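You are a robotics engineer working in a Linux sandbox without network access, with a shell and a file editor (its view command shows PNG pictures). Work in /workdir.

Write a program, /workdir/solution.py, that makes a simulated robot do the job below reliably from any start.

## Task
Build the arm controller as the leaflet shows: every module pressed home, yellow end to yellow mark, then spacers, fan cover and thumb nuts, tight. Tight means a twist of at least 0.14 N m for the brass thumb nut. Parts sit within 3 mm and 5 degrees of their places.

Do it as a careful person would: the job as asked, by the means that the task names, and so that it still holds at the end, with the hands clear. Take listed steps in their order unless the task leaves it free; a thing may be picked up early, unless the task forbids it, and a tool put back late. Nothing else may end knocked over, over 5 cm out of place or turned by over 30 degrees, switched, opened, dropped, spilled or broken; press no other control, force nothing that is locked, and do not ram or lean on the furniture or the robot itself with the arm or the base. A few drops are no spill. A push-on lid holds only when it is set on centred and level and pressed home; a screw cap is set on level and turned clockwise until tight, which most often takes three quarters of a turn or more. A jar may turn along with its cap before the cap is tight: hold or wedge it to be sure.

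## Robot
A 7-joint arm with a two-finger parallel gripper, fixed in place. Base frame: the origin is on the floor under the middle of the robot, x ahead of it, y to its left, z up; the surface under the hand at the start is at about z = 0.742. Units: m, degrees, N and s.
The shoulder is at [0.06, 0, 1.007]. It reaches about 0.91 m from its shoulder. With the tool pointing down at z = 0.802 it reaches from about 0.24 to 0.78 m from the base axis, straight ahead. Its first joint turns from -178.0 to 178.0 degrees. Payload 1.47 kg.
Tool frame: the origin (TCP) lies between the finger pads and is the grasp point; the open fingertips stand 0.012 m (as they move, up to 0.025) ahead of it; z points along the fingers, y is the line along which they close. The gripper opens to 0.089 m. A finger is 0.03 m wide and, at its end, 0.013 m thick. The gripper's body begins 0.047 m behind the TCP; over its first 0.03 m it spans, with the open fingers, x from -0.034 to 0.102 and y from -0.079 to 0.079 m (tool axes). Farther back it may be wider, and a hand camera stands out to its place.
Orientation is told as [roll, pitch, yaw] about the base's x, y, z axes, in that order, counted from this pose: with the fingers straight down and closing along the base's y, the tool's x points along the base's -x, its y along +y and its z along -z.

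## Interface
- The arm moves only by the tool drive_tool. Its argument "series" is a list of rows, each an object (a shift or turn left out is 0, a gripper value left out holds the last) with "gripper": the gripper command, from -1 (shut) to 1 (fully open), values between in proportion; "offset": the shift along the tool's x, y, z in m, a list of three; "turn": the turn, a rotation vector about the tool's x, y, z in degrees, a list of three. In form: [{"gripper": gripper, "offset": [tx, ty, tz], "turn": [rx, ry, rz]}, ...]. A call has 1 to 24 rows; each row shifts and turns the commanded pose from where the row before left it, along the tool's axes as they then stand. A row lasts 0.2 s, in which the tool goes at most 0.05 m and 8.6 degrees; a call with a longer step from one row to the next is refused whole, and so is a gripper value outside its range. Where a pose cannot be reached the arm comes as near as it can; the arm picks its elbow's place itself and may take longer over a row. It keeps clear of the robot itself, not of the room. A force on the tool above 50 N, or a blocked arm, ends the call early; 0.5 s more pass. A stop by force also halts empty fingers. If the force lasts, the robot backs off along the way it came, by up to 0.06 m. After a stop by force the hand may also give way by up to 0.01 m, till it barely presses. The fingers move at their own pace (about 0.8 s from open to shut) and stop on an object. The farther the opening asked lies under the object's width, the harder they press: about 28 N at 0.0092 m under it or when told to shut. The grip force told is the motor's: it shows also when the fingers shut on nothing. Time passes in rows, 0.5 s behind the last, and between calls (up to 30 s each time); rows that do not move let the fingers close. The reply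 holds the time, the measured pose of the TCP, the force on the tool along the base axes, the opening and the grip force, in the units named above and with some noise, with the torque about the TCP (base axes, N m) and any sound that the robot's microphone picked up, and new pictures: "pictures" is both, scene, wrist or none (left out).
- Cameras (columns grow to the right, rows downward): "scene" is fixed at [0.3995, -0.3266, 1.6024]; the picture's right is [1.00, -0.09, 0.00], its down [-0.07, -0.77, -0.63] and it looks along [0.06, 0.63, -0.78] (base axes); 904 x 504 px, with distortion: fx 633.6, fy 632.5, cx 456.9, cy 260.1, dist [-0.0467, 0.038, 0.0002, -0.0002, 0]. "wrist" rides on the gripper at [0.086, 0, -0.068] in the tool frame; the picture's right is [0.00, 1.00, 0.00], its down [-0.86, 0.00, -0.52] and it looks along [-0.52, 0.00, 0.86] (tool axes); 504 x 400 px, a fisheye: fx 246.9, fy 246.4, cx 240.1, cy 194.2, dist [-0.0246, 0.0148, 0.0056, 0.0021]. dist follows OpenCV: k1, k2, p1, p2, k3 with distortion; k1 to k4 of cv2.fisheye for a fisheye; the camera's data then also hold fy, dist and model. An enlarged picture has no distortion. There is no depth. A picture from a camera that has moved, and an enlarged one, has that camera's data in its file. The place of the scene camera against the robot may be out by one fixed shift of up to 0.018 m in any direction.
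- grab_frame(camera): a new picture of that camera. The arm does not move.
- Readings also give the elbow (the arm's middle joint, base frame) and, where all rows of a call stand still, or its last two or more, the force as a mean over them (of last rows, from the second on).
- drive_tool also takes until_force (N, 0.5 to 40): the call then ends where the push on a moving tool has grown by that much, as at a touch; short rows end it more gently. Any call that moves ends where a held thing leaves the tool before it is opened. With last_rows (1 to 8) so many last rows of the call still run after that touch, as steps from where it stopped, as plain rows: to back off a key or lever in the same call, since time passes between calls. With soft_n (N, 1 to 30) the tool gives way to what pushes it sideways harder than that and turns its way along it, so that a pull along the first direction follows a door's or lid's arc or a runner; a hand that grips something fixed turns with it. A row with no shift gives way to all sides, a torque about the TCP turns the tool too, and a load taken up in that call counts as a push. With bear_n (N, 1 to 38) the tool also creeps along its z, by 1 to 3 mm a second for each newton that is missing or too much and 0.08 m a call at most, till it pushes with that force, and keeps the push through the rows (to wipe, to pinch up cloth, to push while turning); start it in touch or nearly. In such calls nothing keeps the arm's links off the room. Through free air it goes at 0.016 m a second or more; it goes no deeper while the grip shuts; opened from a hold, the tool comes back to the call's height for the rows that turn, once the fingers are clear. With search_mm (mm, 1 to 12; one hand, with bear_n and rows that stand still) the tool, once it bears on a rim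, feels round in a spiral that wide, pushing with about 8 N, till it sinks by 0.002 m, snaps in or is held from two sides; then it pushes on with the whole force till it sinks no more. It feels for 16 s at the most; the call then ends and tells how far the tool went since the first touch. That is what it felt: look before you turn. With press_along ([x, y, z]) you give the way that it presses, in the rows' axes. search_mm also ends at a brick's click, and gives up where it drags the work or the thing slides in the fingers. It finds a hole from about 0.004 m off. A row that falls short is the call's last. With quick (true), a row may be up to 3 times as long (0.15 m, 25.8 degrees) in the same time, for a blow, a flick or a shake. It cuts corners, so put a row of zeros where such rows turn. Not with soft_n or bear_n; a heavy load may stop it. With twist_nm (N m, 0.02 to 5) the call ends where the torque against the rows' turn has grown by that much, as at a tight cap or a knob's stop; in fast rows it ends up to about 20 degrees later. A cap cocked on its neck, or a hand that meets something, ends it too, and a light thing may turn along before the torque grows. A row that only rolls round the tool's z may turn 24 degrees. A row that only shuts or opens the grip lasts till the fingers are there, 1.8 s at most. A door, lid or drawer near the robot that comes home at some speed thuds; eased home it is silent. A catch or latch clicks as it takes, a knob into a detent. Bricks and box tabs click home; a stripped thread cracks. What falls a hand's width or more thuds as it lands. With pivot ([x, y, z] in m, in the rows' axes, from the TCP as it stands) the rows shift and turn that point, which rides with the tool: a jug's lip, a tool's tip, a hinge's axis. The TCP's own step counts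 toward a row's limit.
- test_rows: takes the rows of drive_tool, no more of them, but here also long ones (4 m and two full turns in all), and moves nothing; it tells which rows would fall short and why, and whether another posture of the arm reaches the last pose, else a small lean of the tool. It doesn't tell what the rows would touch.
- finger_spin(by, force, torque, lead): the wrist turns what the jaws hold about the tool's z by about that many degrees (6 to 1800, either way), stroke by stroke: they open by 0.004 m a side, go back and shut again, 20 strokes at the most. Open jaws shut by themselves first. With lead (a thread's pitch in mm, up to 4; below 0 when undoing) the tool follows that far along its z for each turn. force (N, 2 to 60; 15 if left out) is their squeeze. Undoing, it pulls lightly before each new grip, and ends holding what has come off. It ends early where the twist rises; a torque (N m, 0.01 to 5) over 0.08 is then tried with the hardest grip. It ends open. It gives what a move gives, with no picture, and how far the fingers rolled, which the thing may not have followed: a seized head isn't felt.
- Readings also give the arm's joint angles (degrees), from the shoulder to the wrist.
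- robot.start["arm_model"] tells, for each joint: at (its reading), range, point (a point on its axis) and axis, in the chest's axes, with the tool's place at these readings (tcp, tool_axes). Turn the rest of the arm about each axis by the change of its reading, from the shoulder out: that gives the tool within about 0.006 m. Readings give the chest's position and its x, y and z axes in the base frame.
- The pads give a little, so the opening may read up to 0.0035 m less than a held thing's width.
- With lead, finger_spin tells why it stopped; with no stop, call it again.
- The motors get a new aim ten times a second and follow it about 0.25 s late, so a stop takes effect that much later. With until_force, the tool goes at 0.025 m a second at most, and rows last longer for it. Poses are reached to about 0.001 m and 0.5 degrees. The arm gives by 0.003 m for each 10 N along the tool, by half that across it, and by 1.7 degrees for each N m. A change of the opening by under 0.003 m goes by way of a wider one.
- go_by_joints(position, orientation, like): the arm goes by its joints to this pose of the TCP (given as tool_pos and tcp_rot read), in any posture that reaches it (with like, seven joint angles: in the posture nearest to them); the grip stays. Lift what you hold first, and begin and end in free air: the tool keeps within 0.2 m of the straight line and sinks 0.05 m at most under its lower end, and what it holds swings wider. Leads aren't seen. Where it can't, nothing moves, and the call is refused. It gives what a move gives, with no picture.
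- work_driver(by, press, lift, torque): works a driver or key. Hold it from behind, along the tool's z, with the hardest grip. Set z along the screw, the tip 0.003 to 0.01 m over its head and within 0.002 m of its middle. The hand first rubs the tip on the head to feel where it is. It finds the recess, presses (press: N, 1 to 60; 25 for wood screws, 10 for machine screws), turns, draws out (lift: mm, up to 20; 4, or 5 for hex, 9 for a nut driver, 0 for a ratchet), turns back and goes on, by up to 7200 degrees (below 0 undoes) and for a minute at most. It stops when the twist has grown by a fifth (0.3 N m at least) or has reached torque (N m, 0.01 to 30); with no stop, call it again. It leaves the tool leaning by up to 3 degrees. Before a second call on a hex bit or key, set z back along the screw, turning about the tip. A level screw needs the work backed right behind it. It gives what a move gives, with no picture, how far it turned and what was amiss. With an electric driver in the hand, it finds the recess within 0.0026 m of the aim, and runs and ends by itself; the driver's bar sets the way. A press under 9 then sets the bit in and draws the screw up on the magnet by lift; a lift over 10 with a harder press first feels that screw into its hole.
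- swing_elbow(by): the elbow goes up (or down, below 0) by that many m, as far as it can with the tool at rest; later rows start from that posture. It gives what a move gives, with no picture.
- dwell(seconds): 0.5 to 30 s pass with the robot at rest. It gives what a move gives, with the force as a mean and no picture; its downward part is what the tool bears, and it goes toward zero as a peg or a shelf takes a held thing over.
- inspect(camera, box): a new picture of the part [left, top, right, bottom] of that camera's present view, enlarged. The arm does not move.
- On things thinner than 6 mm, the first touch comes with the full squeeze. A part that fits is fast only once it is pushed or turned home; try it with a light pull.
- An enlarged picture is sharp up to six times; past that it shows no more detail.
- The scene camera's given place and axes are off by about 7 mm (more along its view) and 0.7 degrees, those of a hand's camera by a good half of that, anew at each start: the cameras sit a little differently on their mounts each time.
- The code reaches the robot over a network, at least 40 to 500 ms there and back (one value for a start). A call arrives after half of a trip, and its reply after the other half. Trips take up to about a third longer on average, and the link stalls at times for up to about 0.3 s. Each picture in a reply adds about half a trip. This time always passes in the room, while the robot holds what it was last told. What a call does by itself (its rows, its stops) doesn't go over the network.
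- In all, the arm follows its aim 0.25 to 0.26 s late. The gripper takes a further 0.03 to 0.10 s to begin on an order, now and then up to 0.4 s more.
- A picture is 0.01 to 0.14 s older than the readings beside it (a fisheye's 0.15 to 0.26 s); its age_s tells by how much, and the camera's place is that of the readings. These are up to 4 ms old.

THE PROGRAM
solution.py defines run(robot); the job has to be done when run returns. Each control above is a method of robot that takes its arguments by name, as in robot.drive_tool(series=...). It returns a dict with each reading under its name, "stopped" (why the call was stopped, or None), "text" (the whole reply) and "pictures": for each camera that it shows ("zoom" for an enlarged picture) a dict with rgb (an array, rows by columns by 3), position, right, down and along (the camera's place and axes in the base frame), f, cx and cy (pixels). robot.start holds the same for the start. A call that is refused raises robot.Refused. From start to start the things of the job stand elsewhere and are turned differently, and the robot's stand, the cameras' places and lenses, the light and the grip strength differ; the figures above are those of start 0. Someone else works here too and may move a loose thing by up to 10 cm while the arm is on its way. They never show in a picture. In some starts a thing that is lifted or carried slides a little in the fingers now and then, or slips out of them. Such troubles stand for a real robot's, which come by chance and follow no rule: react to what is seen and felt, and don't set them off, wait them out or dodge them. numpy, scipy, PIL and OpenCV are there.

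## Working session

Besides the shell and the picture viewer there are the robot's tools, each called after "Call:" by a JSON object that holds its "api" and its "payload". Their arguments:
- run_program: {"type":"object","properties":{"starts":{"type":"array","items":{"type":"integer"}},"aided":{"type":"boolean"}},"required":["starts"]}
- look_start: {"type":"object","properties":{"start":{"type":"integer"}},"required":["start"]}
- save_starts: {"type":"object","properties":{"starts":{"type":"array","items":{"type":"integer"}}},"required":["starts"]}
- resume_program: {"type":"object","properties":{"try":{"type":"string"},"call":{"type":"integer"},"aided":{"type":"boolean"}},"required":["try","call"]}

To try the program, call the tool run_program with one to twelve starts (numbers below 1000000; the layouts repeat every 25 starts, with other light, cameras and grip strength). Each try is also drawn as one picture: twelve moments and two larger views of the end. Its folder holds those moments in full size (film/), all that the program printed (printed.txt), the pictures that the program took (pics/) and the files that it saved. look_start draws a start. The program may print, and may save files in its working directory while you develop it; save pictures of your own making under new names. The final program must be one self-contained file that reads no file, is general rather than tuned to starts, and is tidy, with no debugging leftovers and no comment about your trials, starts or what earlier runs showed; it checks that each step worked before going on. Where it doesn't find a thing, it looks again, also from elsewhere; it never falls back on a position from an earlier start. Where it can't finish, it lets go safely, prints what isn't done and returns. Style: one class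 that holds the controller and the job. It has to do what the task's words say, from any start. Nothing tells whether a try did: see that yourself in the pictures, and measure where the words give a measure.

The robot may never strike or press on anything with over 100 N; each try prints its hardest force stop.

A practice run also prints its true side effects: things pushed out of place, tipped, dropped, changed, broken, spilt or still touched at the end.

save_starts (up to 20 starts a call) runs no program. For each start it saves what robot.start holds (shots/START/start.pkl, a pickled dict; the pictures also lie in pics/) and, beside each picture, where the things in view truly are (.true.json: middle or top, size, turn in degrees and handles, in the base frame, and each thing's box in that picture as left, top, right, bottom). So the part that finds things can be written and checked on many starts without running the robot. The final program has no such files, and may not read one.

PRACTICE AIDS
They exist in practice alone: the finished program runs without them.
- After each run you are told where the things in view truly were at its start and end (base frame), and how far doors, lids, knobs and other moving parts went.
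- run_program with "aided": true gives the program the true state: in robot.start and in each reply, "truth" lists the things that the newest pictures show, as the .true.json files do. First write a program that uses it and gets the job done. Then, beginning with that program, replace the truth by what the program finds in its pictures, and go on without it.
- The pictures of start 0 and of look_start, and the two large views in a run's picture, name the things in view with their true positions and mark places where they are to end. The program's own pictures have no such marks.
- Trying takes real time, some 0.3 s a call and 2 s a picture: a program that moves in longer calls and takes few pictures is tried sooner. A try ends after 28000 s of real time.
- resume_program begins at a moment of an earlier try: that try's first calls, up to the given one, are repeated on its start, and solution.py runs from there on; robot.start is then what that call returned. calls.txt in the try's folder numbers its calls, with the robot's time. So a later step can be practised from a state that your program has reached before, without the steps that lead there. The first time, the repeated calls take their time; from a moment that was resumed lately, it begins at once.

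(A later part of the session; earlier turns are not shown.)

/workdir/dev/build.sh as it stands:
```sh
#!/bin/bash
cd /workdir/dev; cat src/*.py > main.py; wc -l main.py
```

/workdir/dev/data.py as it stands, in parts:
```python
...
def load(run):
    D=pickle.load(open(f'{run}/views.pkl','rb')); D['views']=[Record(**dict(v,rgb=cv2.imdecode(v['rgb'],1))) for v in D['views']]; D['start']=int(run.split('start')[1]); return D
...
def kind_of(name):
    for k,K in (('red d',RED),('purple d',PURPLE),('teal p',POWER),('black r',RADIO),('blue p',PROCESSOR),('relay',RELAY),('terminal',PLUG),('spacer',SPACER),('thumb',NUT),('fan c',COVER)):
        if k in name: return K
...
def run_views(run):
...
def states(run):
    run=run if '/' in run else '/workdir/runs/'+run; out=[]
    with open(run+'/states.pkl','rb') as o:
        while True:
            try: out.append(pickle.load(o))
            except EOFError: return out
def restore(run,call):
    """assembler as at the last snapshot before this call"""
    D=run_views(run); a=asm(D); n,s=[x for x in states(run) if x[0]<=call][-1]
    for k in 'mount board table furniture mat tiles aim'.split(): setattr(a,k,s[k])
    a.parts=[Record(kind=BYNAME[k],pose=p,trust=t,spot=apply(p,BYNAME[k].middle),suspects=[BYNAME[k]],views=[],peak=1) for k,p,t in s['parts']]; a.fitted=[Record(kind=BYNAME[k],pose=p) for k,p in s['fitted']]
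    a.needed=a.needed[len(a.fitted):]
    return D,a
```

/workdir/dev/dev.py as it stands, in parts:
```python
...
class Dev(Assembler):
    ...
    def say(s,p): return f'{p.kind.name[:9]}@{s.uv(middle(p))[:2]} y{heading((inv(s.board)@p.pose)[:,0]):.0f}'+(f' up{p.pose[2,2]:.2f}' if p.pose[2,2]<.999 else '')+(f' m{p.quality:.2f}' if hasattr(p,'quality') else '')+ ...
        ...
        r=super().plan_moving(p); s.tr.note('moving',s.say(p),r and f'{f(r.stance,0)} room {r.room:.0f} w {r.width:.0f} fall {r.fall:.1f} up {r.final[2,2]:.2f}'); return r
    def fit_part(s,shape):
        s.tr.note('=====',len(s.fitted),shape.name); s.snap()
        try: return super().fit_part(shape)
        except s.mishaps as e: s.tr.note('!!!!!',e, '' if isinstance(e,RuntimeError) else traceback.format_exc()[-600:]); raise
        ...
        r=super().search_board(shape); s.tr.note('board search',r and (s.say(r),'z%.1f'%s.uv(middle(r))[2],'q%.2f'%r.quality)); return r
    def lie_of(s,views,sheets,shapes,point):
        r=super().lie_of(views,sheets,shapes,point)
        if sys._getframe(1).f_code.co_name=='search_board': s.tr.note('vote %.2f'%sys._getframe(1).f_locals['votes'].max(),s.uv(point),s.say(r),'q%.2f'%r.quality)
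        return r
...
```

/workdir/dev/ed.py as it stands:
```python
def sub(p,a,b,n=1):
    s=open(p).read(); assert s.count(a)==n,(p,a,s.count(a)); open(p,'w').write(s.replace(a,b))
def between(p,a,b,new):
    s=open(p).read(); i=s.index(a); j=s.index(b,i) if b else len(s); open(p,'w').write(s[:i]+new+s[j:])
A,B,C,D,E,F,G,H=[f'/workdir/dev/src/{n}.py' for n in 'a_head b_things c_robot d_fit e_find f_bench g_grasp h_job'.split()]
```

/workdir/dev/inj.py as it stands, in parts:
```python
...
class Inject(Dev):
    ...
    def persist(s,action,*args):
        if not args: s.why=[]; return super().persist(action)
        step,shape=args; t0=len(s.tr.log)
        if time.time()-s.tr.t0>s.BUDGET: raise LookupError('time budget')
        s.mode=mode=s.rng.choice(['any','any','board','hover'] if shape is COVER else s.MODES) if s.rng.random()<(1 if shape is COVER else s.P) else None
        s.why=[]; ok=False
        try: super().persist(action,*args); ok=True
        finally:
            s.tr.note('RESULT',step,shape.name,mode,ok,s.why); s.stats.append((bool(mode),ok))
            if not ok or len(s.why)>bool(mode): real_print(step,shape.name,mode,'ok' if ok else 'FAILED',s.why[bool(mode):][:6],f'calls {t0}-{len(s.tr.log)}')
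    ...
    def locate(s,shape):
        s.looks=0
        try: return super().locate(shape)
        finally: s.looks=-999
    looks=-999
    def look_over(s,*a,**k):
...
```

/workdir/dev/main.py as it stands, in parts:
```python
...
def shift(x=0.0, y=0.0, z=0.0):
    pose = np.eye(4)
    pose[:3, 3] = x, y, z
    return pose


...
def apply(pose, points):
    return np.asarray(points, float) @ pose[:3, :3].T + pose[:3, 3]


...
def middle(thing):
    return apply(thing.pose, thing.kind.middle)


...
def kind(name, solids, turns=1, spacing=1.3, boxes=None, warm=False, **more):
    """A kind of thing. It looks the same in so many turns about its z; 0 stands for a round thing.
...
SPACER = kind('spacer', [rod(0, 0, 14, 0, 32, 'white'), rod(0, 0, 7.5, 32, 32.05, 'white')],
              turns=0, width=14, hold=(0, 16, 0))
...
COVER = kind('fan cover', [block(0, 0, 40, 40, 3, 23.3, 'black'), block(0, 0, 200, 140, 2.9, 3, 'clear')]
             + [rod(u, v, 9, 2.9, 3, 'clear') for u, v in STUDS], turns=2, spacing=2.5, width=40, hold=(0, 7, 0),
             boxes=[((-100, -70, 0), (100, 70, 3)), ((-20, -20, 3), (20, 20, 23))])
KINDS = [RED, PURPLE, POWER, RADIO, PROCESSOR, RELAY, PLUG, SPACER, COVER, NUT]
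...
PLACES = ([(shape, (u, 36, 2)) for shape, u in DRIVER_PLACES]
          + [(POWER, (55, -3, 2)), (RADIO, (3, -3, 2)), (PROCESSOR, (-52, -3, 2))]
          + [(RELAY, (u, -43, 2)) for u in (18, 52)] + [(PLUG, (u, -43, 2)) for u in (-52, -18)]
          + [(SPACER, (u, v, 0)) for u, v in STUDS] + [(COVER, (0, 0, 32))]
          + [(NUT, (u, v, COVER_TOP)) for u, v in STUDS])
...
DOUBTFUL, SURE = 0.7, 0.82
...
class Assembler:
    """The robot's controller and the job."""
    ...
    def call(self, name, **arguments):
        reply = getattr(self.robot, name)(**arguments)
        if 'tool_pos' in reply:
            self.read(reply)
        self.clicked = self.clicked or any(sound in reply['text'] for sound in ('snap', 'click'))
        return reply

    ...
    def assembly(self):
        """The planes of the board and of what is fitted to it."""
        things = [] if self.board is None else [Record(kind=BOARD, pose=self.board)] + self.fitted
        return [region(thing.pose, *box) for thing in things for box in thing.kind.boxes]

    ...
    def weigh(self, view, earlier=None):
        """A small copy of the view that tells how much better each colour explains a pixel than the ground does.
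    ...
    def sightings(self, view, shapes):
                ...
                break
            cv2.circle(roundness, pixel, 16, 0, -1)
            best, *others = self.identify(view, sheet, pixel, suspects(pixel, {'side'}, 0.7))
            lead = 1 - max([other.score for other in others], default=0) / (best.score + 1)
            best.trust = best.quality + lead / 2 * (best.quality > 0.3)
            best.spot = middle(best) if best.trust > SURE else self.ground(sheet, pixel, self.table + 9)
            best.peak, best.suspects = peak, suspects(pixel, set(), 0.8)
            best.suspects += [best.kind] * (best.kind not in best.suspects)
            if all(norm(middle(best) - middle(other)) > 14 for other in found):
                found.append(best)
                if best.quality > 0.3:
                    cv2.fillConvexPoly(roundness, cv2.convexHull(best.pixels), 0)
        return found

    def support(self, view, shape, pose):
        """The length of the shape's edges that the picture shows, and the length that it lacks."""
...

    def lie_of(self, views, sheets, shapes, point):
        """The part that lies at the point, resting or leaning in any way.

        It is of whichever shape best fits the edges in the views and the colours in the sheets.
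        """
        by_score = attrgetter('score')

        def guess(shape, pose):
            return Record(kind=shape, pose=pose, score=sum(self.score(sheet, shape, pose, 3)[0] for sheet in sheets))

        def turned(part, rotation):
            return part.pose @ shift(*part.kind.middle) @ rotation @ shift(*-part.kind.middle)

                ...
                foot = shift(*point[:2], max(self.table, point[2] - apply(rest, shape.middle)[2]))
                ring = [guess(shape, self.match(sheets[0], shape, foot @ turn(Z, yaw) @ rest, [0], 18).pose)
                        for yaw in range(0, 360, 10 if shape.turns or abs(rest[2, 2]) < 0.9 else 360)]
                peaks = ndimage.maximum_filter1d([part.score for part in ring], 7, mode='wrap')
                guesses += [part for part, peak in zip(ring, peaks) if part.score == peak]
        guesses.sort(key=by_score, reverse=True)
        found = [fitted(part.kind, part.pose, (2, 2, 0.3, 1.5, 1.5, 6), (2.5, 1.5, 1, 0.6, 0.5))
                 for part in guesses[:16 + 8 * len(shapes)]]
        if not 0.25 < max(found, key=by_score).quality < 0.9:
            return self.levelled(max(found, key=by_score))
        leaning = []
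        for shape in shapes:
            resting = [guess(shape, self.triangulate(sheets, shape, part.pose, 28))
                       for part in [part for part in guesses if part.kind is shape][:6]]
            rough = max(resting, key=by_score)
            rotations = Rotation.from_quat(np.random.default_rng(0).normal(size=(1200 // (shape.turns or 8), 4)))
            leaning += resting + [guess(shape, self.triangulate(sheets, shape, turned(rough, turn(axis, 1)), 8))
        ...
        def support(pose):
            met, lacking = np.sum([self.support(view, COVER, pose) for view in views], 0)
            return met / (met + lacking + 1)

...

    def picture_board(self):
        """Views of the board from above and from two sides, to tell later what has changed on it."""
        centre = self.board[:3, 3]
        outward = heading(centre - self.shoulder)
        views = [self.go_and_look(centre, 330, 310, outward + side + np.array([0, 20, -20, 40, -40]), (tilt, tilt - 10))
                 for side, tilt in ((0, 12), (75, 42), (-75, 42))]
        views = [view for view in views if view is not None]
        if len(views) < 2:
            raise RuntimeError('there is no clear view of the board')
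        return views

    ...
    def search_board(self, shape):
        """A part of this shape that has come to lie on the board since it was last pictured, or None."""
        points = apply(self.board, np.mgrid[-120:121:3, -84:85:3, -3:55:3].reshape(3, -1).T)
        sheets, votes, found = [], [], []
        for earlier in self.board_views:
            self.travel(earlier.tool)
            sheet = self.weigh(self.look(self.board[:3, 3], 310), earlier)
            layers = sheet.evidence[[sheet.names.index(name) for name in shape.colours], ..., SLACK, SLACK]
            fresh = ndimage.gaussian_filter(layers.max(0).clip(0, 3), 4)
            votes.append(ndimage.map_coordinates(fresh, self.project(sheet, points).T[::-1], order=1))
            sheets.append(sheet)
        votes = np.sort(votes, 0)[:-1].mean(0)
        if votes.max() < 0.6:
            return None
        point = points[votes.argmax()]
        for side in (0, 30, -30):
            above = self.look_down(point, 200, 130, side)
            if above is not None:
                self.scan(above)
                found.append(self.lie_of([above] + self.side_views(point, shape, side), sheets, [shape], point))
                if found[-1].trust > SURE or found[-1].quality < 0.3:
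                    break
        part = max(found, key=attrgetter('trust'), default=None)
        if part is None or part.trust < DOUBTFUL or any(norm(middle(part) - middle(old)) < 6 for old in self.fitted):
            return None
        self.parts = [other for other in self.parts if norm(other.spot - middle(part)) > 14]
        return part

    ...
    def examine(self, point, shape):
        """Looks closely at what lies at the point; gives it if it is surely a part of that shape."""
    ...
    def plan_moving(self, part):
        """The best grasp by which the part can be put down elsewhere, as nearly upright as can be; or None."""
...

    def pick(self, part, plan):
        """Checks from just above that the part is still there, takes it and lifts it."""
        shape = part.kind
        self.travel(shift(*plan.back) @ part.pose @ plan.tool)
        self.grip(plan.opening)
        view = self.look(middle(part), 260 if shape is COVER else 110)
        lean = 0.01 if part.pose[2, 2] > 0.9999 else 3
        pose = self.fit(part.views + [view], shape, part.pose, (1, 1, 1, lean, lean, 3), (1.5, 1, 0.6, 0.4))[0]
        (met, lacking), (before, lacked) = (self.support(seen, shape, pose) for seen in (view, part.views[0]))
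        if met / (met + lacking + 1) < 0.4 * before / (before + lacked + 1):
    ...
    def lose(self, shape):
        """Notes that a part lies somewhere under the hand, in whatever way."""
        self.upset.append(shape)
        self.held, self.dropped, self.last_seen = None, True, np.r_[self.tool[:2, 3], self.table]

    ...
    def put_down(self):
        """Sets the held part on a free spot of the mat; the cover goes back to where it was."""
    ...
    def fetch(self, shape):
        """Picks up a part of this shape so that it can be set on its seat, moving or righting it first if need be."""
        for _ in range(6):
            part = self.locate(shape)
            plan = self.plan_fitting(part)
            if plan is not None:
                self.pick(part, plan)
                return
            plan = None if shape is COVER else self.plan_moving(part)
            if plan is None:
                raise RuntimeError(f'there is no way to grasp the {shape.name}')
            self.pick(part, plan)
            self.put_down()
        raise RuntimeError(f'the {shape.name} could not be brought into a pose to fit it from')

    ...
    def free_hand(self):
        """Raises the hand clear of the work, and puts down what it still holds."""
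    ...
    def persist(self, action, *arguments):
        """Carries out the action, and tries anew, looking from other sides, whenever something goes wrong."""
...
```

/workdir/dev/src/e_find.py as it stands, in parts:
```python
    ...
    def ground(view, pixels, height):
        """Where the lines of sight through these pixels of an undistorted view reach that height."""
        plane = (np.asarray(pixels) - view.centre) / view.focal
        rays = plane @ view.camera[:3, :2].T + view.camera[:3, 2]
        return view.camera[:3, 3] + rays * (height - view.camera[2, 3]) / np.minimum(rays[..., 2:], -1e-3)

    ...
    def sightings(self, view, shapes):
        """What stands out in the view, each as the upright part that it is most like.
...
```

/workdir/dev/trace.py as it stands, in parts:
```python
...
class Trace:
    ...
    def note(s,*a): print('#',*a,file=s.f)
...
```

```bash
cd /workdir; cat > tmp/s1.py <<'EOF'
import sys,time; sys.path.insert(0,'/workdir/dev')
from data import *
import os
rows=[]
for run in sorted(glob.glob('/workdir/runs/01[3-9]_*')+glob.glob('/workdir/runs/02*')):
    if not os.path.exists(run+'/log.pkl'): continue
    L=pickle.load(open(run+'/log.pkl','rb')); B=pickle.load(open(run+'/views.pkl','rb'))['board']
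    if B is None: continue
    n=0; cur=None; inj=None
    for l in open(run+'/trace.txt'):
        if l[0].isdigit(): n=int(l.split()[0])
        if l.startswith('# ====='): cur=' '.join(l.split()[3:])
        if l.startswith('# INJECT'): inj=n
        if l.startswith('# !!!!!') and ('left the tool' in l or 'slipped' in l):
            injected=inj is not None and n-inj<6
            k=n-1
            while k>n-8 and not(L[k].get('finger_gap',0)>.005 and 'left the tool' not in (L[k].get('stopped') or '')): k-=1
            e=[x for x in L[:n] if 'tool_pos' in x][-1]
            p=apply(inv(B),np.array(e['tool_pos'])*1e3)
            t0=[t for x in L[max(0,k-2):k+1] for t in x.get('truth') or [] if kind_of(t['name']) and kind_of(t['name']).name==cur and t['centre'][2]>.785 and norm(np.array(t['centre'])-x.get('tool_pos',[0,0,0]))<.04]
            name=t0[-1]['name'] if t0 else None
            later=[t for x in L[n:n+3] for t in x.get('truth') or [] if kind_of(t['name']) and kind_of(t['name']).name==cur]
            rows.append((os.path.basename(run),n,cur,'inj' if injected else 'nat',p.round(0).tolist(),'left' if 'left' in l else 'slip'))
nat=[r for r in rows if r[3]=='nat']
print(len(rows),len(nat))
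for r in nat: print(*r)
EOF
python tmp/s1.py
```

```text
215 69
015_start36 491 spacer nat [198.0, -66.0, 42.0] slip
015_start50 257 orange relay nat [55.0, -42.0, 91.0] left
016_start100 67 red driver nat [-51.0, 36.0, 94.0] slip
016_start104 92 purple driver nat [-14.0, 36.0, 90.0] slip
016_start109 68 red driver nat [-49.0, 36.0, 90.0] slip
016_start112 61 red driver nat [45.0, 67.0, 93.0] left
017_start100 329 red driver nat [163.0, 9.0, 102.0] left
017_start100 631 blue processor nat [-52.0, -2.0, 81.0] slip
017_start101 788 orange relay nat [19.0, -43.0, 90.0] slip
017_start102 276 black radio module nat [3.0, -4.0, 82.0] slip
017_start107 411 black radio module nat [3.0, -4.0, 82.0] slip
017_start107 628 orange relay nat [18.0, -44.0, 58.0] slip
017_start109 296 teal power module nat [55.0, -4.0, 81.0] slip
017_start112 300 teal power module nat [55.0, -4.0, 81.0] slip
017_start112 474 orange relay nat [17.0, -44.0, 89.0] left
017_start112 584 green plug nat [174.0, -25.0, 84.0] left
017_start112 632 green plug nat [41.0, -25.0, 90.0] left
018_start125 452 teal power module nat [54.0, -4.0, 82.0] slip
018_start126 69 red driver nat [-51.0, 36.0, 90.0] left
018_start126 70 red driver nat [-51.0, 36.0, 90.0] left
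018_start126 281 red driver nat [254.0, -45.0, 91.0] slip
018_start126 282 red driver nat [254.0, -45.0, 92.0] left
018_start126 887 orange relay nat [122.0, -63.0, 88.0] left
018_start127 1021 blue processor nat [-52.0, -3.0, 81.0] slip
018_start127 1520 green plug nat [-53.0, -42.0, 89.0] slip
018_start129 354 purple driver nat [-17.0, 36.0, 90.0] left
018_start129 355 purple driver nat [-17.0, 36.0, 90.0] left
018_start129 385 purple driver nat [197.0, -4.0, 56.0] left
018_start129 965 black radio module nat [2.0, -3.0, 81.0] left
018_start129 1532 green plug nat [-52.0, -43.0, 90.0] slip
018_start129 1719 spacer nat [-89.0, 59.0, 107.0] slip
018_start129 1720 spacer nat [-89.0, 59.0, 108.0] left
018_start129 1754 spacer nat [-100.0, 97.0, 100.0] left
018_start132 112 red driver nat [-50.0, 36.0, 90.0] slip
018_start132 236 purple driver nat [20.0, 35.0, 91.0] slip
018_start132 237 purple driver nat [20.0, 35.0, 91.0] left
018_start134 77 red driver nat [-49.0, 36.0, 91.0] slip
018_start134 357 purple driver nat [20.0, 35.0, 89.0] left
018_start134 358 purple driver nat [20.0, 35.0, 89.0] left
018_start137 1062 blue processor nat [55.0, 3.0, 81.0] left
019_start152 172 red driver nat [302.0, -29.0, 55.0] left
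019_start152 720 thumb nut nat [-172.0, -55.0, 44.0] slip
019_start161 174 red driver nat [62.0, 41.0, 91.0] left
019_start161 734 spacer nat [-33.0, 75.0, 95.0] left
019_start161 1007 thumb nut nat [175.0, 5.0, 80.0] slip
021_start176 755 spacer nat [-76.0, 26.0, 105.0] left
021_start176 861 spacer nat [-122.0, -4.0, 114.0] left
021_start176 933 fan cover nat [1.0, 0.0, 117.0] slip
021_start178 1210 fan cover nat [1.0, 1.0, 118.0] slip
021_start183 225 purple driver nat [156.0, 67.0, 94.0] left
021_start183 261 purple driver nat [19.0, 36.0, 90.0] left
021_start183 488 teal power module nat [54.0, -3.0, 82.0] slip
021_start185 79 red driver nat [-50.0, 36.0, 91.0] slip
021_start185 155 purple driver nat [-16.0, 35.0, 90.0] slip
021_start185 235 purple driver nat [74.0, 28.0, 91.0] left
021_start185 358 purple driver nat [246.0, 1.0, 90.0] left
024_start20 423 orange relay nat [139.0, -62.0, 87.0] left
024_start20 764 spacer nat [-113.0, -15.0, 112.0] left
024_start204 624 spacer nat [-244.0, 189.0, 95.0] slip
024_start204 891 thumb nut nat [-241.0, 152.0, 80.0] slip
024_start21 670 spacer nat [49.0, 89.0, 103.0] left
024_start21 1030 thumb nut nat [112.0, -40.0, 91.0] left
024_start212 574 green plug nat [-17.0, -43.0, 88.0] slip
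024_start212 927 thumb nut nat [94.0, -62.0, 90.0] left
025_start244 568 orange relay nat [51.0, -43.0, 89.0] slip
025_start245 260 black radio module nat [2.0, -2.0, 81.0] slip
025_start248 269 red driver nat [53.0, 36.0, 92.0] slip
025_start248 376 teal power module nat [53.0, -4.0, 82.0] slip
025_start248 673 orange relay nat [18.0, -42.0, 90.0] slip
```

```bash
cd /workdir; grep "# vote" runs/02*/trace.txt | sed 's#runs/##; s#/trace.txt:\# vote##' | cut -c1-130; grep -c "board search None" runs/02*/trace.txt | tr '\n' ' ' | sed 's#runs/##g; s#/trace.txt##g'
```

```text
021_start176 2.85 [-21.0, 36.0, 21.0] purple dr@[-23.0, 37.0] y0 up0.70 m0.95 t1.14 q0.95
021_start176 2.85 [-21.0, 36.0, 21.0] purple dr@[-23.0, 37.0] y-0 up0.73 m0.97 t1.17 q0.97
021_start176 2.88 [21.0, 15.0, 15.0] fan cover@[7.0, 6.0] y-91 up0.01 m0.39 t0.49 q0.39
021_start176 2.88 [21.0, 15.0, 15.0] fan cover@[4.0, 6.0] y-1 up0.98 m0.63 t0.73 q0.63
021_start176 2.88 [21.0, 15.0, 15.0] fan cover@[7.0, 7.0] y177 up0.94 m0.55 t0.65 q0.55
021_start178 1.92 [120.0, -0.0, 15.0] orange re@[127.0, 5.0] y-10 up0.04 m0.93 t1.10 q0.93
021_start178 1.99 [-57.0, -21.0, 12.0] green plu@[-57.0, -26.0] y-179 up0.68 m0.97 t1.00 q0.97
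021_start178 1.25 [-84.0, -54.0, 33.0] spacer@[-88.0, -58.0] y-59 m0.99 t1.00 q0.99
021_start178 2.86 [-12.0, 12.0, 54.0] fan cover@[-4.0, 3.0] y79 up0.03 m0.47 t0.59 q0.47
021_start178 2.86 [-12.0, 12.0, 54.0] fan cover@[5.0, 2.0] y-20 up0.33 m0.52 t0.63 q0.52
021_start178 2.86 [-12.0, 12.0, 54.0] fan cover@[-1.0, 1.0] y4 m0.57 t0.69 q0.57
021_start179 2.45 [-18.0, 30.0, 12.0] purple dr@[-16.0, 33.0] y0 up1.00 m0.96 t1.06 q0.96
021_start179 1.95 [114.0, -6.0, -3.0] black rad@[121.0, -11.0] y95 up0.01 m0.96 t1.02 q0.96
021_start179 1.80 [120.0, -12.0, 12.0] orange re@[132.0, -10.0] y-104 up-0.05 m0.92 t1.11 q0.92
021_start183 1.72 [93.0, -84.0, -3.0] purple dr@[99.0, -91.0] y-127 up-0.23 m0.95 t1.06 q0.95
021_start183 2.80 [63.0, -18.0, 18.0] teal powe@[62.0, -15.0] y152 up0.98 m0.91 t1.10 q0.91
021_start185 2.69 [-54.0, 36.0, 27.0] red drive@[-57.0, 36.0] y1 up0.92 m0.94 t0.97 q0.94
021_start185 2.74 [-12.0, 33.0, 18.0] purple dr@[-13.0, 35.0] y1 up0.92 m0.96 t1.07 q0.96
021_start185 2.92 [120.0, 30.0, 3.0] teal powe@[122.0, 36.0] y-87 up-1.00 m0.99 t1.19 q0.99
021_start185 2.21 [15.0, 18.0, 6.0] blue proc@[22.0, 19.0] y-7 up-0.01 m0.98 t0.00 q0.98
021_start187 2.29 [84.0, 36.0, 6.0] teal powe@[94.0, 40.0] y-139 up-0.50 m0.91 t0.98 q0.91
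021_start187 2.78 [84.0, 57.0, 9.0] spacer@[87.0, 58.0] y-68 up-1.00 m0.96 t1.16 q0.96
024_start20 0.81 [120.0, 48.0, 51.0] green plu@[129.0, 58.0] y-154 up-1.00 m0.09 t-0.00 q0.09
024_start212 2.57 [-21.0, -15.0, 21.0] green plu@[-18.0, -18.0] y-109 up-0.01 m0.94 t1.03 q0.94
025_start240 0.72 [120.0, 3.0, 30.0] purple dr@[146.0, 3.0] y54 up-0.22 m0.92 t1.02 q0.92
025_start240 2.92 [36.0, 27.0, 15.0] red drive@[38.0, 31.0] y-175 up-0.07 m0.95 t1.05 q0.95
025_start244 2.67 [120.0, 78.0, -3.0] blue proc@[137.0, 80.0] y0 up-0.99 m0.98 t1.14 q0.98
025_start244 2.96 [60.0, -45.0, 21.0] orange re@[59.0, -43.0] y-1 up0.72 m0.86 t1.06 q0.86
025_start244 2.94 [-18.0, -63.0, 18.0] green plu@[-19.0, -62.0] y3 up-0.01 m0.98 t1.18 q0.98
025_start244 2.20 [-87.0, 54.0, 24.0] spacer@[-84.0, 56.0] y-117 up-0.00 m0.17 t0.00 q0.17
025_start245 2.64 [12.0, -3.0, 18.0] black rad@[6.0, -3.0] y-0 up0.84 m0.94 t1.00 q0.94
025_start245 2.96 [120.0, 42.0, 9.0] green plu@[120.0, 45.0] y-179 up-0.01 m0.93 t1.13 q0.93
025_start245 0.85 [120.0, 48.0, 51.0] green plu@[127.0, 56.0] y-153 up-1.00 m0.10 t-0.00 q0.10
025_start247 2.90 [-48.0, 15.0, 12.0] red drive@[-46.0, 15.0] y-178 up-1.00 m0.94 t1.04 q0.94
025_start248 2.85 [-24.0, 39.0, 18.0] purple dr@[-26.0, 43.0] y9 up0.87 m0.82 t0.96 q0.82
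025_start248 2.68 [60.0, 36.0, 24.0] red drive@[55.0, 36.0] y1 up0.90 m0.91 t0.94 q0.91
025_start248 2.69 [45.0, -3.0, 15.0] teal powe@[45.0, -7.0] y-0 up0.97 m0.81 t1.00 q0.81
025_start248 2.98 [24.0, -42.0, 24.0] orange re@[24.0, -42.0] y-1 up0.82 m0.83 t1.03 q0.83
021_start176:9 021_start178:17 021_start179:9 021_start183:10 021_start185:12 021_start187:12 024_start20:7 024_start201:4 024_start204:11 024_start207:14 024_start21:12 024_start212:9 025_start238:2 025_start240:15 025_start244:10 025_start245:12 025_start247:8 025_start248:13 
```

```bash
cd /workdir; cat > tmp/g2.py <<'EOF'
import sys,time; sys.path.insert(0,'/workdir/dev')
from data import *
import main,inspect,textwrap
D,a=restore('025_start244',845); by=D['by']
early=[v for v in D['views'] if v.call<837 and 'picture_board' in v.caller][-3:]; print([v.call for v in early])
for v in D['views']:
    if 845<=v.call<=862: v.assembly=np.array(a.assembly())
sheets=[a.weigh(by[c],e) for c,e in zip((845,848,851),early)]
views=[by[c] for c in (854,857,862)]
point=apply(a.board,(-87,54,24))
src=textwrap.dedent(inspect.getsource(Assembler.lie_of)).replace('0.25 <','0.0 <'); ns={}; exec(src,vars(main),ns)
t=time.time(); r=ns['lie_of'](a,views,sheets,[SPACER],point); print(inv(a.board)@r.pose,r.quality,r.trust,time.time()-t)
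P=a.board@shift(-88,58,0); print([a.support(v,SPACER,P) for v in views])
EOF
python tmp/g2.py
```

```text
[816, 819, 822]
[[ -0.52  -0.85  -0.   -87.57]
 [  0.85  -0.52   0.    58.56]
 [ -0.    -0.     1.    -1.55]
 [  0.     0.     0.     1.  ]] 0.8725816187408805 0.9445247905532221 12.055534362792969
[(np.float64(41.0), np.float64(0.0)), (np.float64(50.0), np.float64(23.0)), (np.float64(52.39270889759064), np.float64(18.607291102409363))]
```

```bash
cd /workdir; cat > tmp/g3.py <<'EOF'
import sys,time; sys.path.insert(0,'/workdir/dev')
from data import *
class A2(Assembler):
    def identify(s,view,sheet,pixel,shapes):
        r=super().identify(view,sheet,pixel,shapes); b=r[0]
        d=cv2.pointPolygonTest(cv2.convexHull(b.pixels),pixel,True)
        s.out.append((apply(inv(s.board),s.ground(sheet,pixel,s.table+9))[:2].round(0).tolist(),b.kind.name[:6],round(float(b.quality),2),round(d,1),round(sys._getframe(1).f_locals['peak'],2)))
        return r
if len(sys.argv)>1:
    D,a=restore('025_start247',565); a.__class__=A2
    for v in D['views']:
        if 566<=v.call<=645 and 'look_over' in v.caller and norm(a.ground(v,np.array(v.rgb.shape[1::-1])/2,742)-apply(a.board,(53,111,-11)))<150:
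            a.out=[]; r=a.sightings(v,[k for k in KINDS if k in a.needed])
            print(v.call,[o for o in a.out if norm(np.array(o[0])-(45,112))<40],[(p.kind.name[:5],[k.name[:4] for k in p.suspects]) for p in r if norm(apply(inv(a.board),p.spot)[:2]-(53,111))<14])
else:
    n=0
    for run in ('024_start20','024_start21','024_start201','025_start238','025_start244','025_start248'):
        D,a=restore(run,80); a.__class__=A2; a.needed=[s for s,_ in PLACES]; a.fitted=[]
        for v in [v for v in D['views'] if 'survey' in v.caller and 'look_over' in v.caller]:
            a.out=[]; a.sightings(v,KINDS); n+=len(a.out)
            for o in a.out:
                if o[3]<0 and o[2]>.3: print(run,v.call,o)
    print(n)
EOF
python tmp/g3.py 1 > tmp/g3a.out & python tmp/g3.py; wait; cat tmp/g3a.out
```

```text
024_start20 21 ([-342.0, 140.0], 'thumb ', 0.94, -5.0, 0.23)
024_start20 24 ([-282.0, -21.0], 'blue p', 0.44, -1.3, 0.23)
024_start20 27 ([-309.0, -131.0], 'blue p', 0.48, -3.3, 0.72)
024_start20 27 ([-285.0, -129.0], 'blue p', 0.46, -1.7, 0.28)
024_start20 27 ([-304.0, -141.0], 'blue p', 0.48, -16.7, 0.23)
024_start20 39 ([-46.0, -174.0], 'black ', 0.46, -0.8, 0.46)
024_start21 24 ([-287.0, 17.0], 'blue p', 0.36, -7.4, 0.31)
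024_start21 24 ([-270.0, 52.0], 'blue p', 0.37, -7.5, 0.21)
024_start21 27 ([-270.0, -123.0], 'spacer', 0.51, -22.6, 0.27)
024_start21 27 ([-283.0, -113.0], 'spacer', 0.5, -1.4, 0.2)
024_start21 33 ([-169.0, 16.0], 'blue p', 0.52, -1.9, 0.26)
024_start21 39 ([16.0, -174.0], 'black ', 0.45, -7.5, 0.29)
024_start201 23 ([-264.0, 5.0], 'black ', 0.44, -0.6, 0.2)
024_start201 26 ([-267.0, -120.0], 'red dr', 0.33, -1.3, 0.48)
024_start201 32 ([-158.0, -20.0], 'blue p', 0.53, -1.5, 0.7)
025_start238 23 ([-287.0, 18.0], 'blue p', 0.35, -7.5, 0.37)
025_start238 23 ([-287.0, -7.0], 'black ', 0.37, -6.5, 0.34)
025_start238 29 ([-103.0, -173.0], 'black ', 0.34, -2.2, 0.33)
025_start238 32 ([-170.0, -4.0], 'teal p', 0.4, -1.4, 0.25)
025_start238 38 ([-14.0, -174.0], 'teal p', 0.31, -8.5, 0.4)
025_start244 23 ([-197.0, 43.0], 'blue p', 0.48, -0.5, 0.2)
025_start244 26 ([-196.0, -96.0], 'blue p', 0.46, -1.0, 0.28)
025_start244 29 ([-153.0, -129.0], 'black ', 0.56, -0.7, 0.36)
025_start244 29 ([-162.0, -86.0], 'blue p', 0.52, -5.0, 0.31)
025_start244 32 ([-161.0, -8.0], 'blue p', 0.54, -0.6, 0.56)
025_start244 32 ([-163.0, 50.0], 'blue p', 0.45, -3.0, 0.36)
025_start244 32 ([-166.0, 12.0], 'blue p', 0.54, -7.3, 0.33)
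025_start248 23 ([-304.0, 21.0], 'blue p', 0.51, -1.0, 0.67)
025_start248 23 ([-270.0, -0.0], 'teal p', 0.35, -14.2, 0.39)
025_start248 23 ([-279.0, -10.0], 'blue p', 0.33, -1.0, 0.38)
025_start248 23 ([-295.0, 13.0], 'blue p', 0.5, -1.4, 0.24)
025_start248 23 ([-279.0, 12.0], 'blue p', 0.51, -2.4, 0.24)
025_start248 23 ([-294.0, -1.0], 'blue p', 0.5, -17.6, 0.23)
025_start248 26 ([-193.0, -96.0], 'blue p', 0.42, -0.2, 0.26)
597
568 [([28.0, 121.0], 'thumb ', 0.86, 14.0, 0.99), ([55.0, 96.0], 'blue p', 0.29, 12.2, 0.37), ([57.0, 122.0], 'blue p', 0.31, 7.8, 0.3)] []
571 [([27.0, 120.0], 'thumb ', 0.91, 11.5, 0.76), ([53.0, 121.0], 'blue p', 0.42, 12.7, 0.63), ([55.0, 98.0], 'blue p', 0.62, 11.6, 0.4)] [('blue ', ['blue'])]
574 [([28.0, 121.0], 'thumb ', 0.92, 13.4, 0.85), ([51.0, 119.0], 'blue p', 0.09, 1.2, 0.49), ([54.0, 99.0], 'blue p', 0.16, 11.6, 0.38)] [('blue ', ['blue'])]
620 [([28.0, 120.0], 'thumb ', 0.89, 13.0, 0.9), ([52.0, 120.0], 'blue p', 0.28, 11.0, 0.53), ([55.0, 99.0], 'blue p', 0.43, 13.2, 0.34)] [('blue ', ['blue'])]
642 [([27.0, 120.0], 'thumb ', 0.77, 13.0, 0.84), ([53.0, 122.0], 'blue p', 0.32, 12.8, 0.8)] []
```

```bash
cd /workdir; cat > /tmp/e.py <<'EOF'
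from ed import *
sub(E,"if all(norm(middle(best) - middle(other)) > 14 for other in found):","if all(norm(best.spot - other.spot) > 14 for other in found):")
sub(E,'''    def lie_of(self, views, sheets, shapes, point):
        """The part that lies at the point, resting or leaning in any way.

        It is of whichever shape best fits the edges in the views and the colours in the sheets.
        """''','''    def lie_of(self, views, sheets, shapes, point, hopeless=0.25):
        """The part that lies at the point, resting or leaning in any way.

        It is of whichever shape best fits the edges in the views and the colours in the sheets.
        Leaning poses are tried only if the quality of the best resting one is neither very good nor hopeless.
        """''')
sub(E,"if not 0.25 < max(found, key=by_score).quality < 0.9:","if not hopeless <= max(found, key=by_score).quality < 0.9:")
sub(F,"sheets, [shape], point))","sheets, [shape], point, 0))")
sub(H,'''            plan = None if shape is COVER else self.plan_moving(part)
            if plan is None:
                raise RuntimeError(f'there is no way to grasp the {shape.name}')
            self.pick(part, plan)
            self.put_down()
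''','''            plan = None if shape is COVER else self.plan_moving(part)
            self.pick(*((part, plan) if plan else self.plan_clearing(part)))
            self.put_down()
''')
sub(G,'''    def pick(self, part, plan):
''','''    def plan_clearing(self, part):
        """For a part that cannot be grasped: a neighbour to move out of the fingers' way, and the grasp for it."""
        near = [other for other in self.parts if other is not part and other.kind is not COVER
                and other.trust > SURE and norm(other.spot - part.spot) < 70]
        for other in sorted(near, key=lambda other: norm(other.spot - part.spot)):
            neighbour = self.examine(other.spot, other.kind)
            self.parts = [seen for seen in self.parts if seen is neighbour or norm(seen.spot - part.spot) > 14] + [part]
            plan = neighbour and self.plan_moving(neighbour)
            if plan:
                return neighbour, plan
        raise RuntimeError(f'there is no way to grasp the {part.kind.name}')

    def pick(self, part, plan):
''')
EOF
cd dev; PYTHONPATH=. python /tmp/e.py && ./build.sh; awk 'length>120' main.py
cat > res.py <<'EOF'
"""Practice only: goes on from just after a drop in an earlier try."""
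from dev import *
import dev, data, json, os
def run(robot):
    here=robot.start; R,call=json.load(open('/workdir/dev/res.json'))
    D=data.run_views(R); n,st=[x for x in data.states(R) if x[0]<=call][-1]
    first=pickle.load(open(f'/workdir/shots/{D["start"]}/start.pkl','rb'))
    class Proxy:
        start=first; Refused=robot.Refused
        def __getattr__(s,k): return getattr(robot,k)
    class Resumed(Dev):
        def assemble(s):
            s.call('dwell',seconds=.5); s.aim=s.tool
            for k in 'mount board table furniture mat tiles'.split(): setattr(s,k,st[k])
            N=data.BYNAME
            s.parts=[Record(kind=N[k],pose=p,trust=t,spot=apply(p,N[k].middle),suspects=[N[k]],views=[],peak=1,marked=True,quality=t) for k,p,t in st['parts'] if t>SURE]
            s.fitted=[Record(kind=N[k],pose=p) for k,p in st['fitted']]; s.needed=s.needed[len(s.fitted):]; s.upset=[N[k] for k in st['upset']]
            s.board_views=[v for v in D['views'] if v.call<=n and 'picture_board' in v.caller][-3:]
            for v in s.board_views: v.rgb, v.fingers, v.assembly
            s.lose(s.needed[0]); s.free_hand(); k0=len(s.fitted)
            for step,(shape,place) in list(enumerate(PLACES))[k0:k0+2]:
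                s.seat=s.board@shift(*place)
                if step>k0: s.last_seen=s.board[:3,3]
                s.persist(s.take_step,step,shape)
    dev.run(Proxy(),Resumed)
EOF
cd ..; printf "import sys; sys.path.insert(0,'/workdir/dev')\nfrom res import run\n" > solution.py; echo '["025_start247",554]' > dev/res.json; sed -n 550,556p runs/025_start247/calls.txt; grep -n "^55[0-6] " runs/025_start247/trace.txt | cut -c1-150
```

```text
1646 main.py
550 1109.8 s drive_tool
551 1110.7 s drive_tool
552 1111.9 s drive_tool
553 1116.3 s drive_tool
554 1117.7 s drive_tool
555 1119.1 s drive_tool
556 1119.9 s drive_tool
738:550 drive series=1 g=0.0 t1109.8 [496.4, -269.2, 768.3] [-0.1, 0.0, 6.2] gap 42.8
739:551 drive series=1 until_force=12 t1110.7 [496.4, -269.2, 778.2] [-0.1, 0.0, 6.2] gap 42.8
740:552 drive series=3 t1111.9 [495.9, -270.0, 832.8] [-0.1, 0.0, 6.3] gap 42.8
742:553 drive series=19 t1116.3 [463.3, -32.4, 839.7] [-0.1, 0.0, 128.7] gap 57.2
743:554 drive series=1 g=0.0 t1117.7 [463.4, -32.6, 839.6] [-0.1, 0.0, 128.6] gap 0.0
745:555 drive series=1 g=49.8 t1119.1 [463.4, -32.6, 839.6] [-0.1, 0.0, 128.6] gap 49.9
746:556 drive series=1 until_force=20 t1119.9 [464.0, -33.4, 840.9] [-0.1, 0.0, 128.6] gap 49.9
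```

Call:
{"api": "save_starts", "payload": {"starts": [244,247,248]}}

```text
shots/244: start.pkl, pics/000_scene.true.json, pics/000_wrist.true.json
shots/247: start.pkl, pics/000_scene.true.json, pics/000_wrist.true.json
shots/248: start.pkl, pics/000_scene.true.json, pics/000_wrist.true.json
```

Call:
{"api": "resume_program", "payload": {"try": "025_start247", "call": 555, "aided": true}}

```text
start 247: the program ran to its end; ended at 1164 s after 21 calls; force stops 0; side effects: none; picture: runs/028_start247/film.png
truly, at the start (base frame, m): white cover spacer middle [0.654, 0.289, 0.758], turned 160.0 degrees; white cover spacer middle [0.542, 0.143, 0.758], turned 40.0 degrees; white cover spacer middle [0.305, -0.067, 0.758], turned 85.0 degrees; white cover spacer middle [0.264, 0.055, 0.758], turned -68.0 degrees; clear fan cover middle [0.441, 0.24, 0.753], turned 87.0 degrees; red driver module middle [0.278, -0.135, 0.753], turned -68.0 degrees; purple driver module middle [0.383, -0.294, 0.753], turned 99.0 degrees; purple driver module middle [0.543, -0.159, 0.753], turned -118.0 degrees; red driver module middle [0.409, -0.146, 0.753], turned -74.0 degrees; blue processor stick middle [0.497, -0.269, 0.749], turned 96.0 degrees; black radio module middle [0.345, -0.2, 0.749], turned 97.0 degrees; teal power module middle [0.28, -0.213, 0.752], turned -54.0 degrees; orange relay middle [0.412, -0.241, 0.753], turned 38.0 degrees; orange relay middle [0.418, -0.197, 0.753], turned -84.0 degrees; green terminal plug middle [0.464, -0.209, 0.752], turned -46.0 degrees; green terminal plug middle [0.495, -0.133, 0.752], turned 143.0 degrees
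truly, at the end (base frame, m): white cover spacer middle [0.654, 0.289, 0.758], turned 160.0 degrees; white cover spacer middle [0.542, 0.143, 0.758], turned 40.0 degrees; white cover spacer middle [0.305, -0.067, 0.758], turned 85.0 degrees; white cover spacer middle [0.264, 0.055, 0.758], turned -68.0 degrees; clear fan cover middle [0.442, 0.238, 0.753], turned 87.0 degrees; red driver module middle [0.436, 0.043, 0.763], turned -88.0 degrees; purple driver module middle [0.492, -0.171, 0.749], turned 50.0 degrees; purple driver module middle [0.454, 0.007, 0.767], turned -90.0 degrees; red driver module middle [0.476, 0.05, 0.76], turned -90.0 degrees; blue processor stick middle [0.47, -0.027, 0.762], turned 165.0 degrees; black radio module middle [0.415, -0.013, 0.763], turned -90.0 degrees; teal power module middle [0.415, -0.065, 0.765], turned -90.0 degrees; orange relay middle [0.412, -0.241, 0.753], turned 38.0 degrees; orange relay middle [0.418, -0.197, 0.753], turned -84.0 degrees; green terminal plug middle [0.464, -0.209, 0.752], turned -46.0 degrees; green terminal plug middle [0.495, -0.133, 0.752], turned 143.0 degrees
ENDED 6 TypeError('Dev.lie_of() takes 5 positional arguments but 6 were given')
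done 6 t None cpu 8
```

```bash
cd /workdir; cat > /tmp/e.py <<'EOF'
from ed import *
sub('dev.py',"""    def lie_of(s,views,sheets,shapes,point):
        r=super().lie_of(views,sheets,shapes,point)""","""    def lie_of(s,views,sheets,shapes,point,*a):
        r=super().lie_of(views,sheets,shapes,point,*a)""")
sub('dev.py',"""    def fit_part(s,shape):""","""    def plan_clearing(s,p):
        s.tr.note('clearing for',s.say(p)); r=super().plan_clearing(p); s.tr.note('clearing',s.say(r[0])); return r
    def fit_part(s,shape):""")
sub('inj.py',"""        s.why=[]; ok=False
""","""        if shape is SPACER and s.mode: s.mode=mode='hover'
        s.block=shape is not COVER and not mode and s.rng.random()<.15
        s.why=[]; ok=False
""")
sub('inj.py',"""    looks=-999
""","""    looks=-999; block=False
    def blocked(s,p): return s.block and sys._getframe(2).f_code.co_name=='fetch' and any(o is not p and o.kind is not COVER and o.trust>SURE and norm(o.spot-p.spot)<70 for o in s.parts)
    def plan_fitting(s,p): return None if s.blocked(p) else super().plan_fitting(p)
    def plan_moving(s,p):
        if s.blocked(p): s.block=False; return None
        return super().plan_moving(p)
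""")
sub('inj.py',"P=0.25;","P=0.2;")
EOF
cd dev; PYTHONPATH=. python /tmp/e.py; cd ..; printf "import sys; sys.path.insert(0,'/workdir/dev')\nfrom inj import run\n" > solution.py; python -c "import solution"
```

```text
(no output)
```

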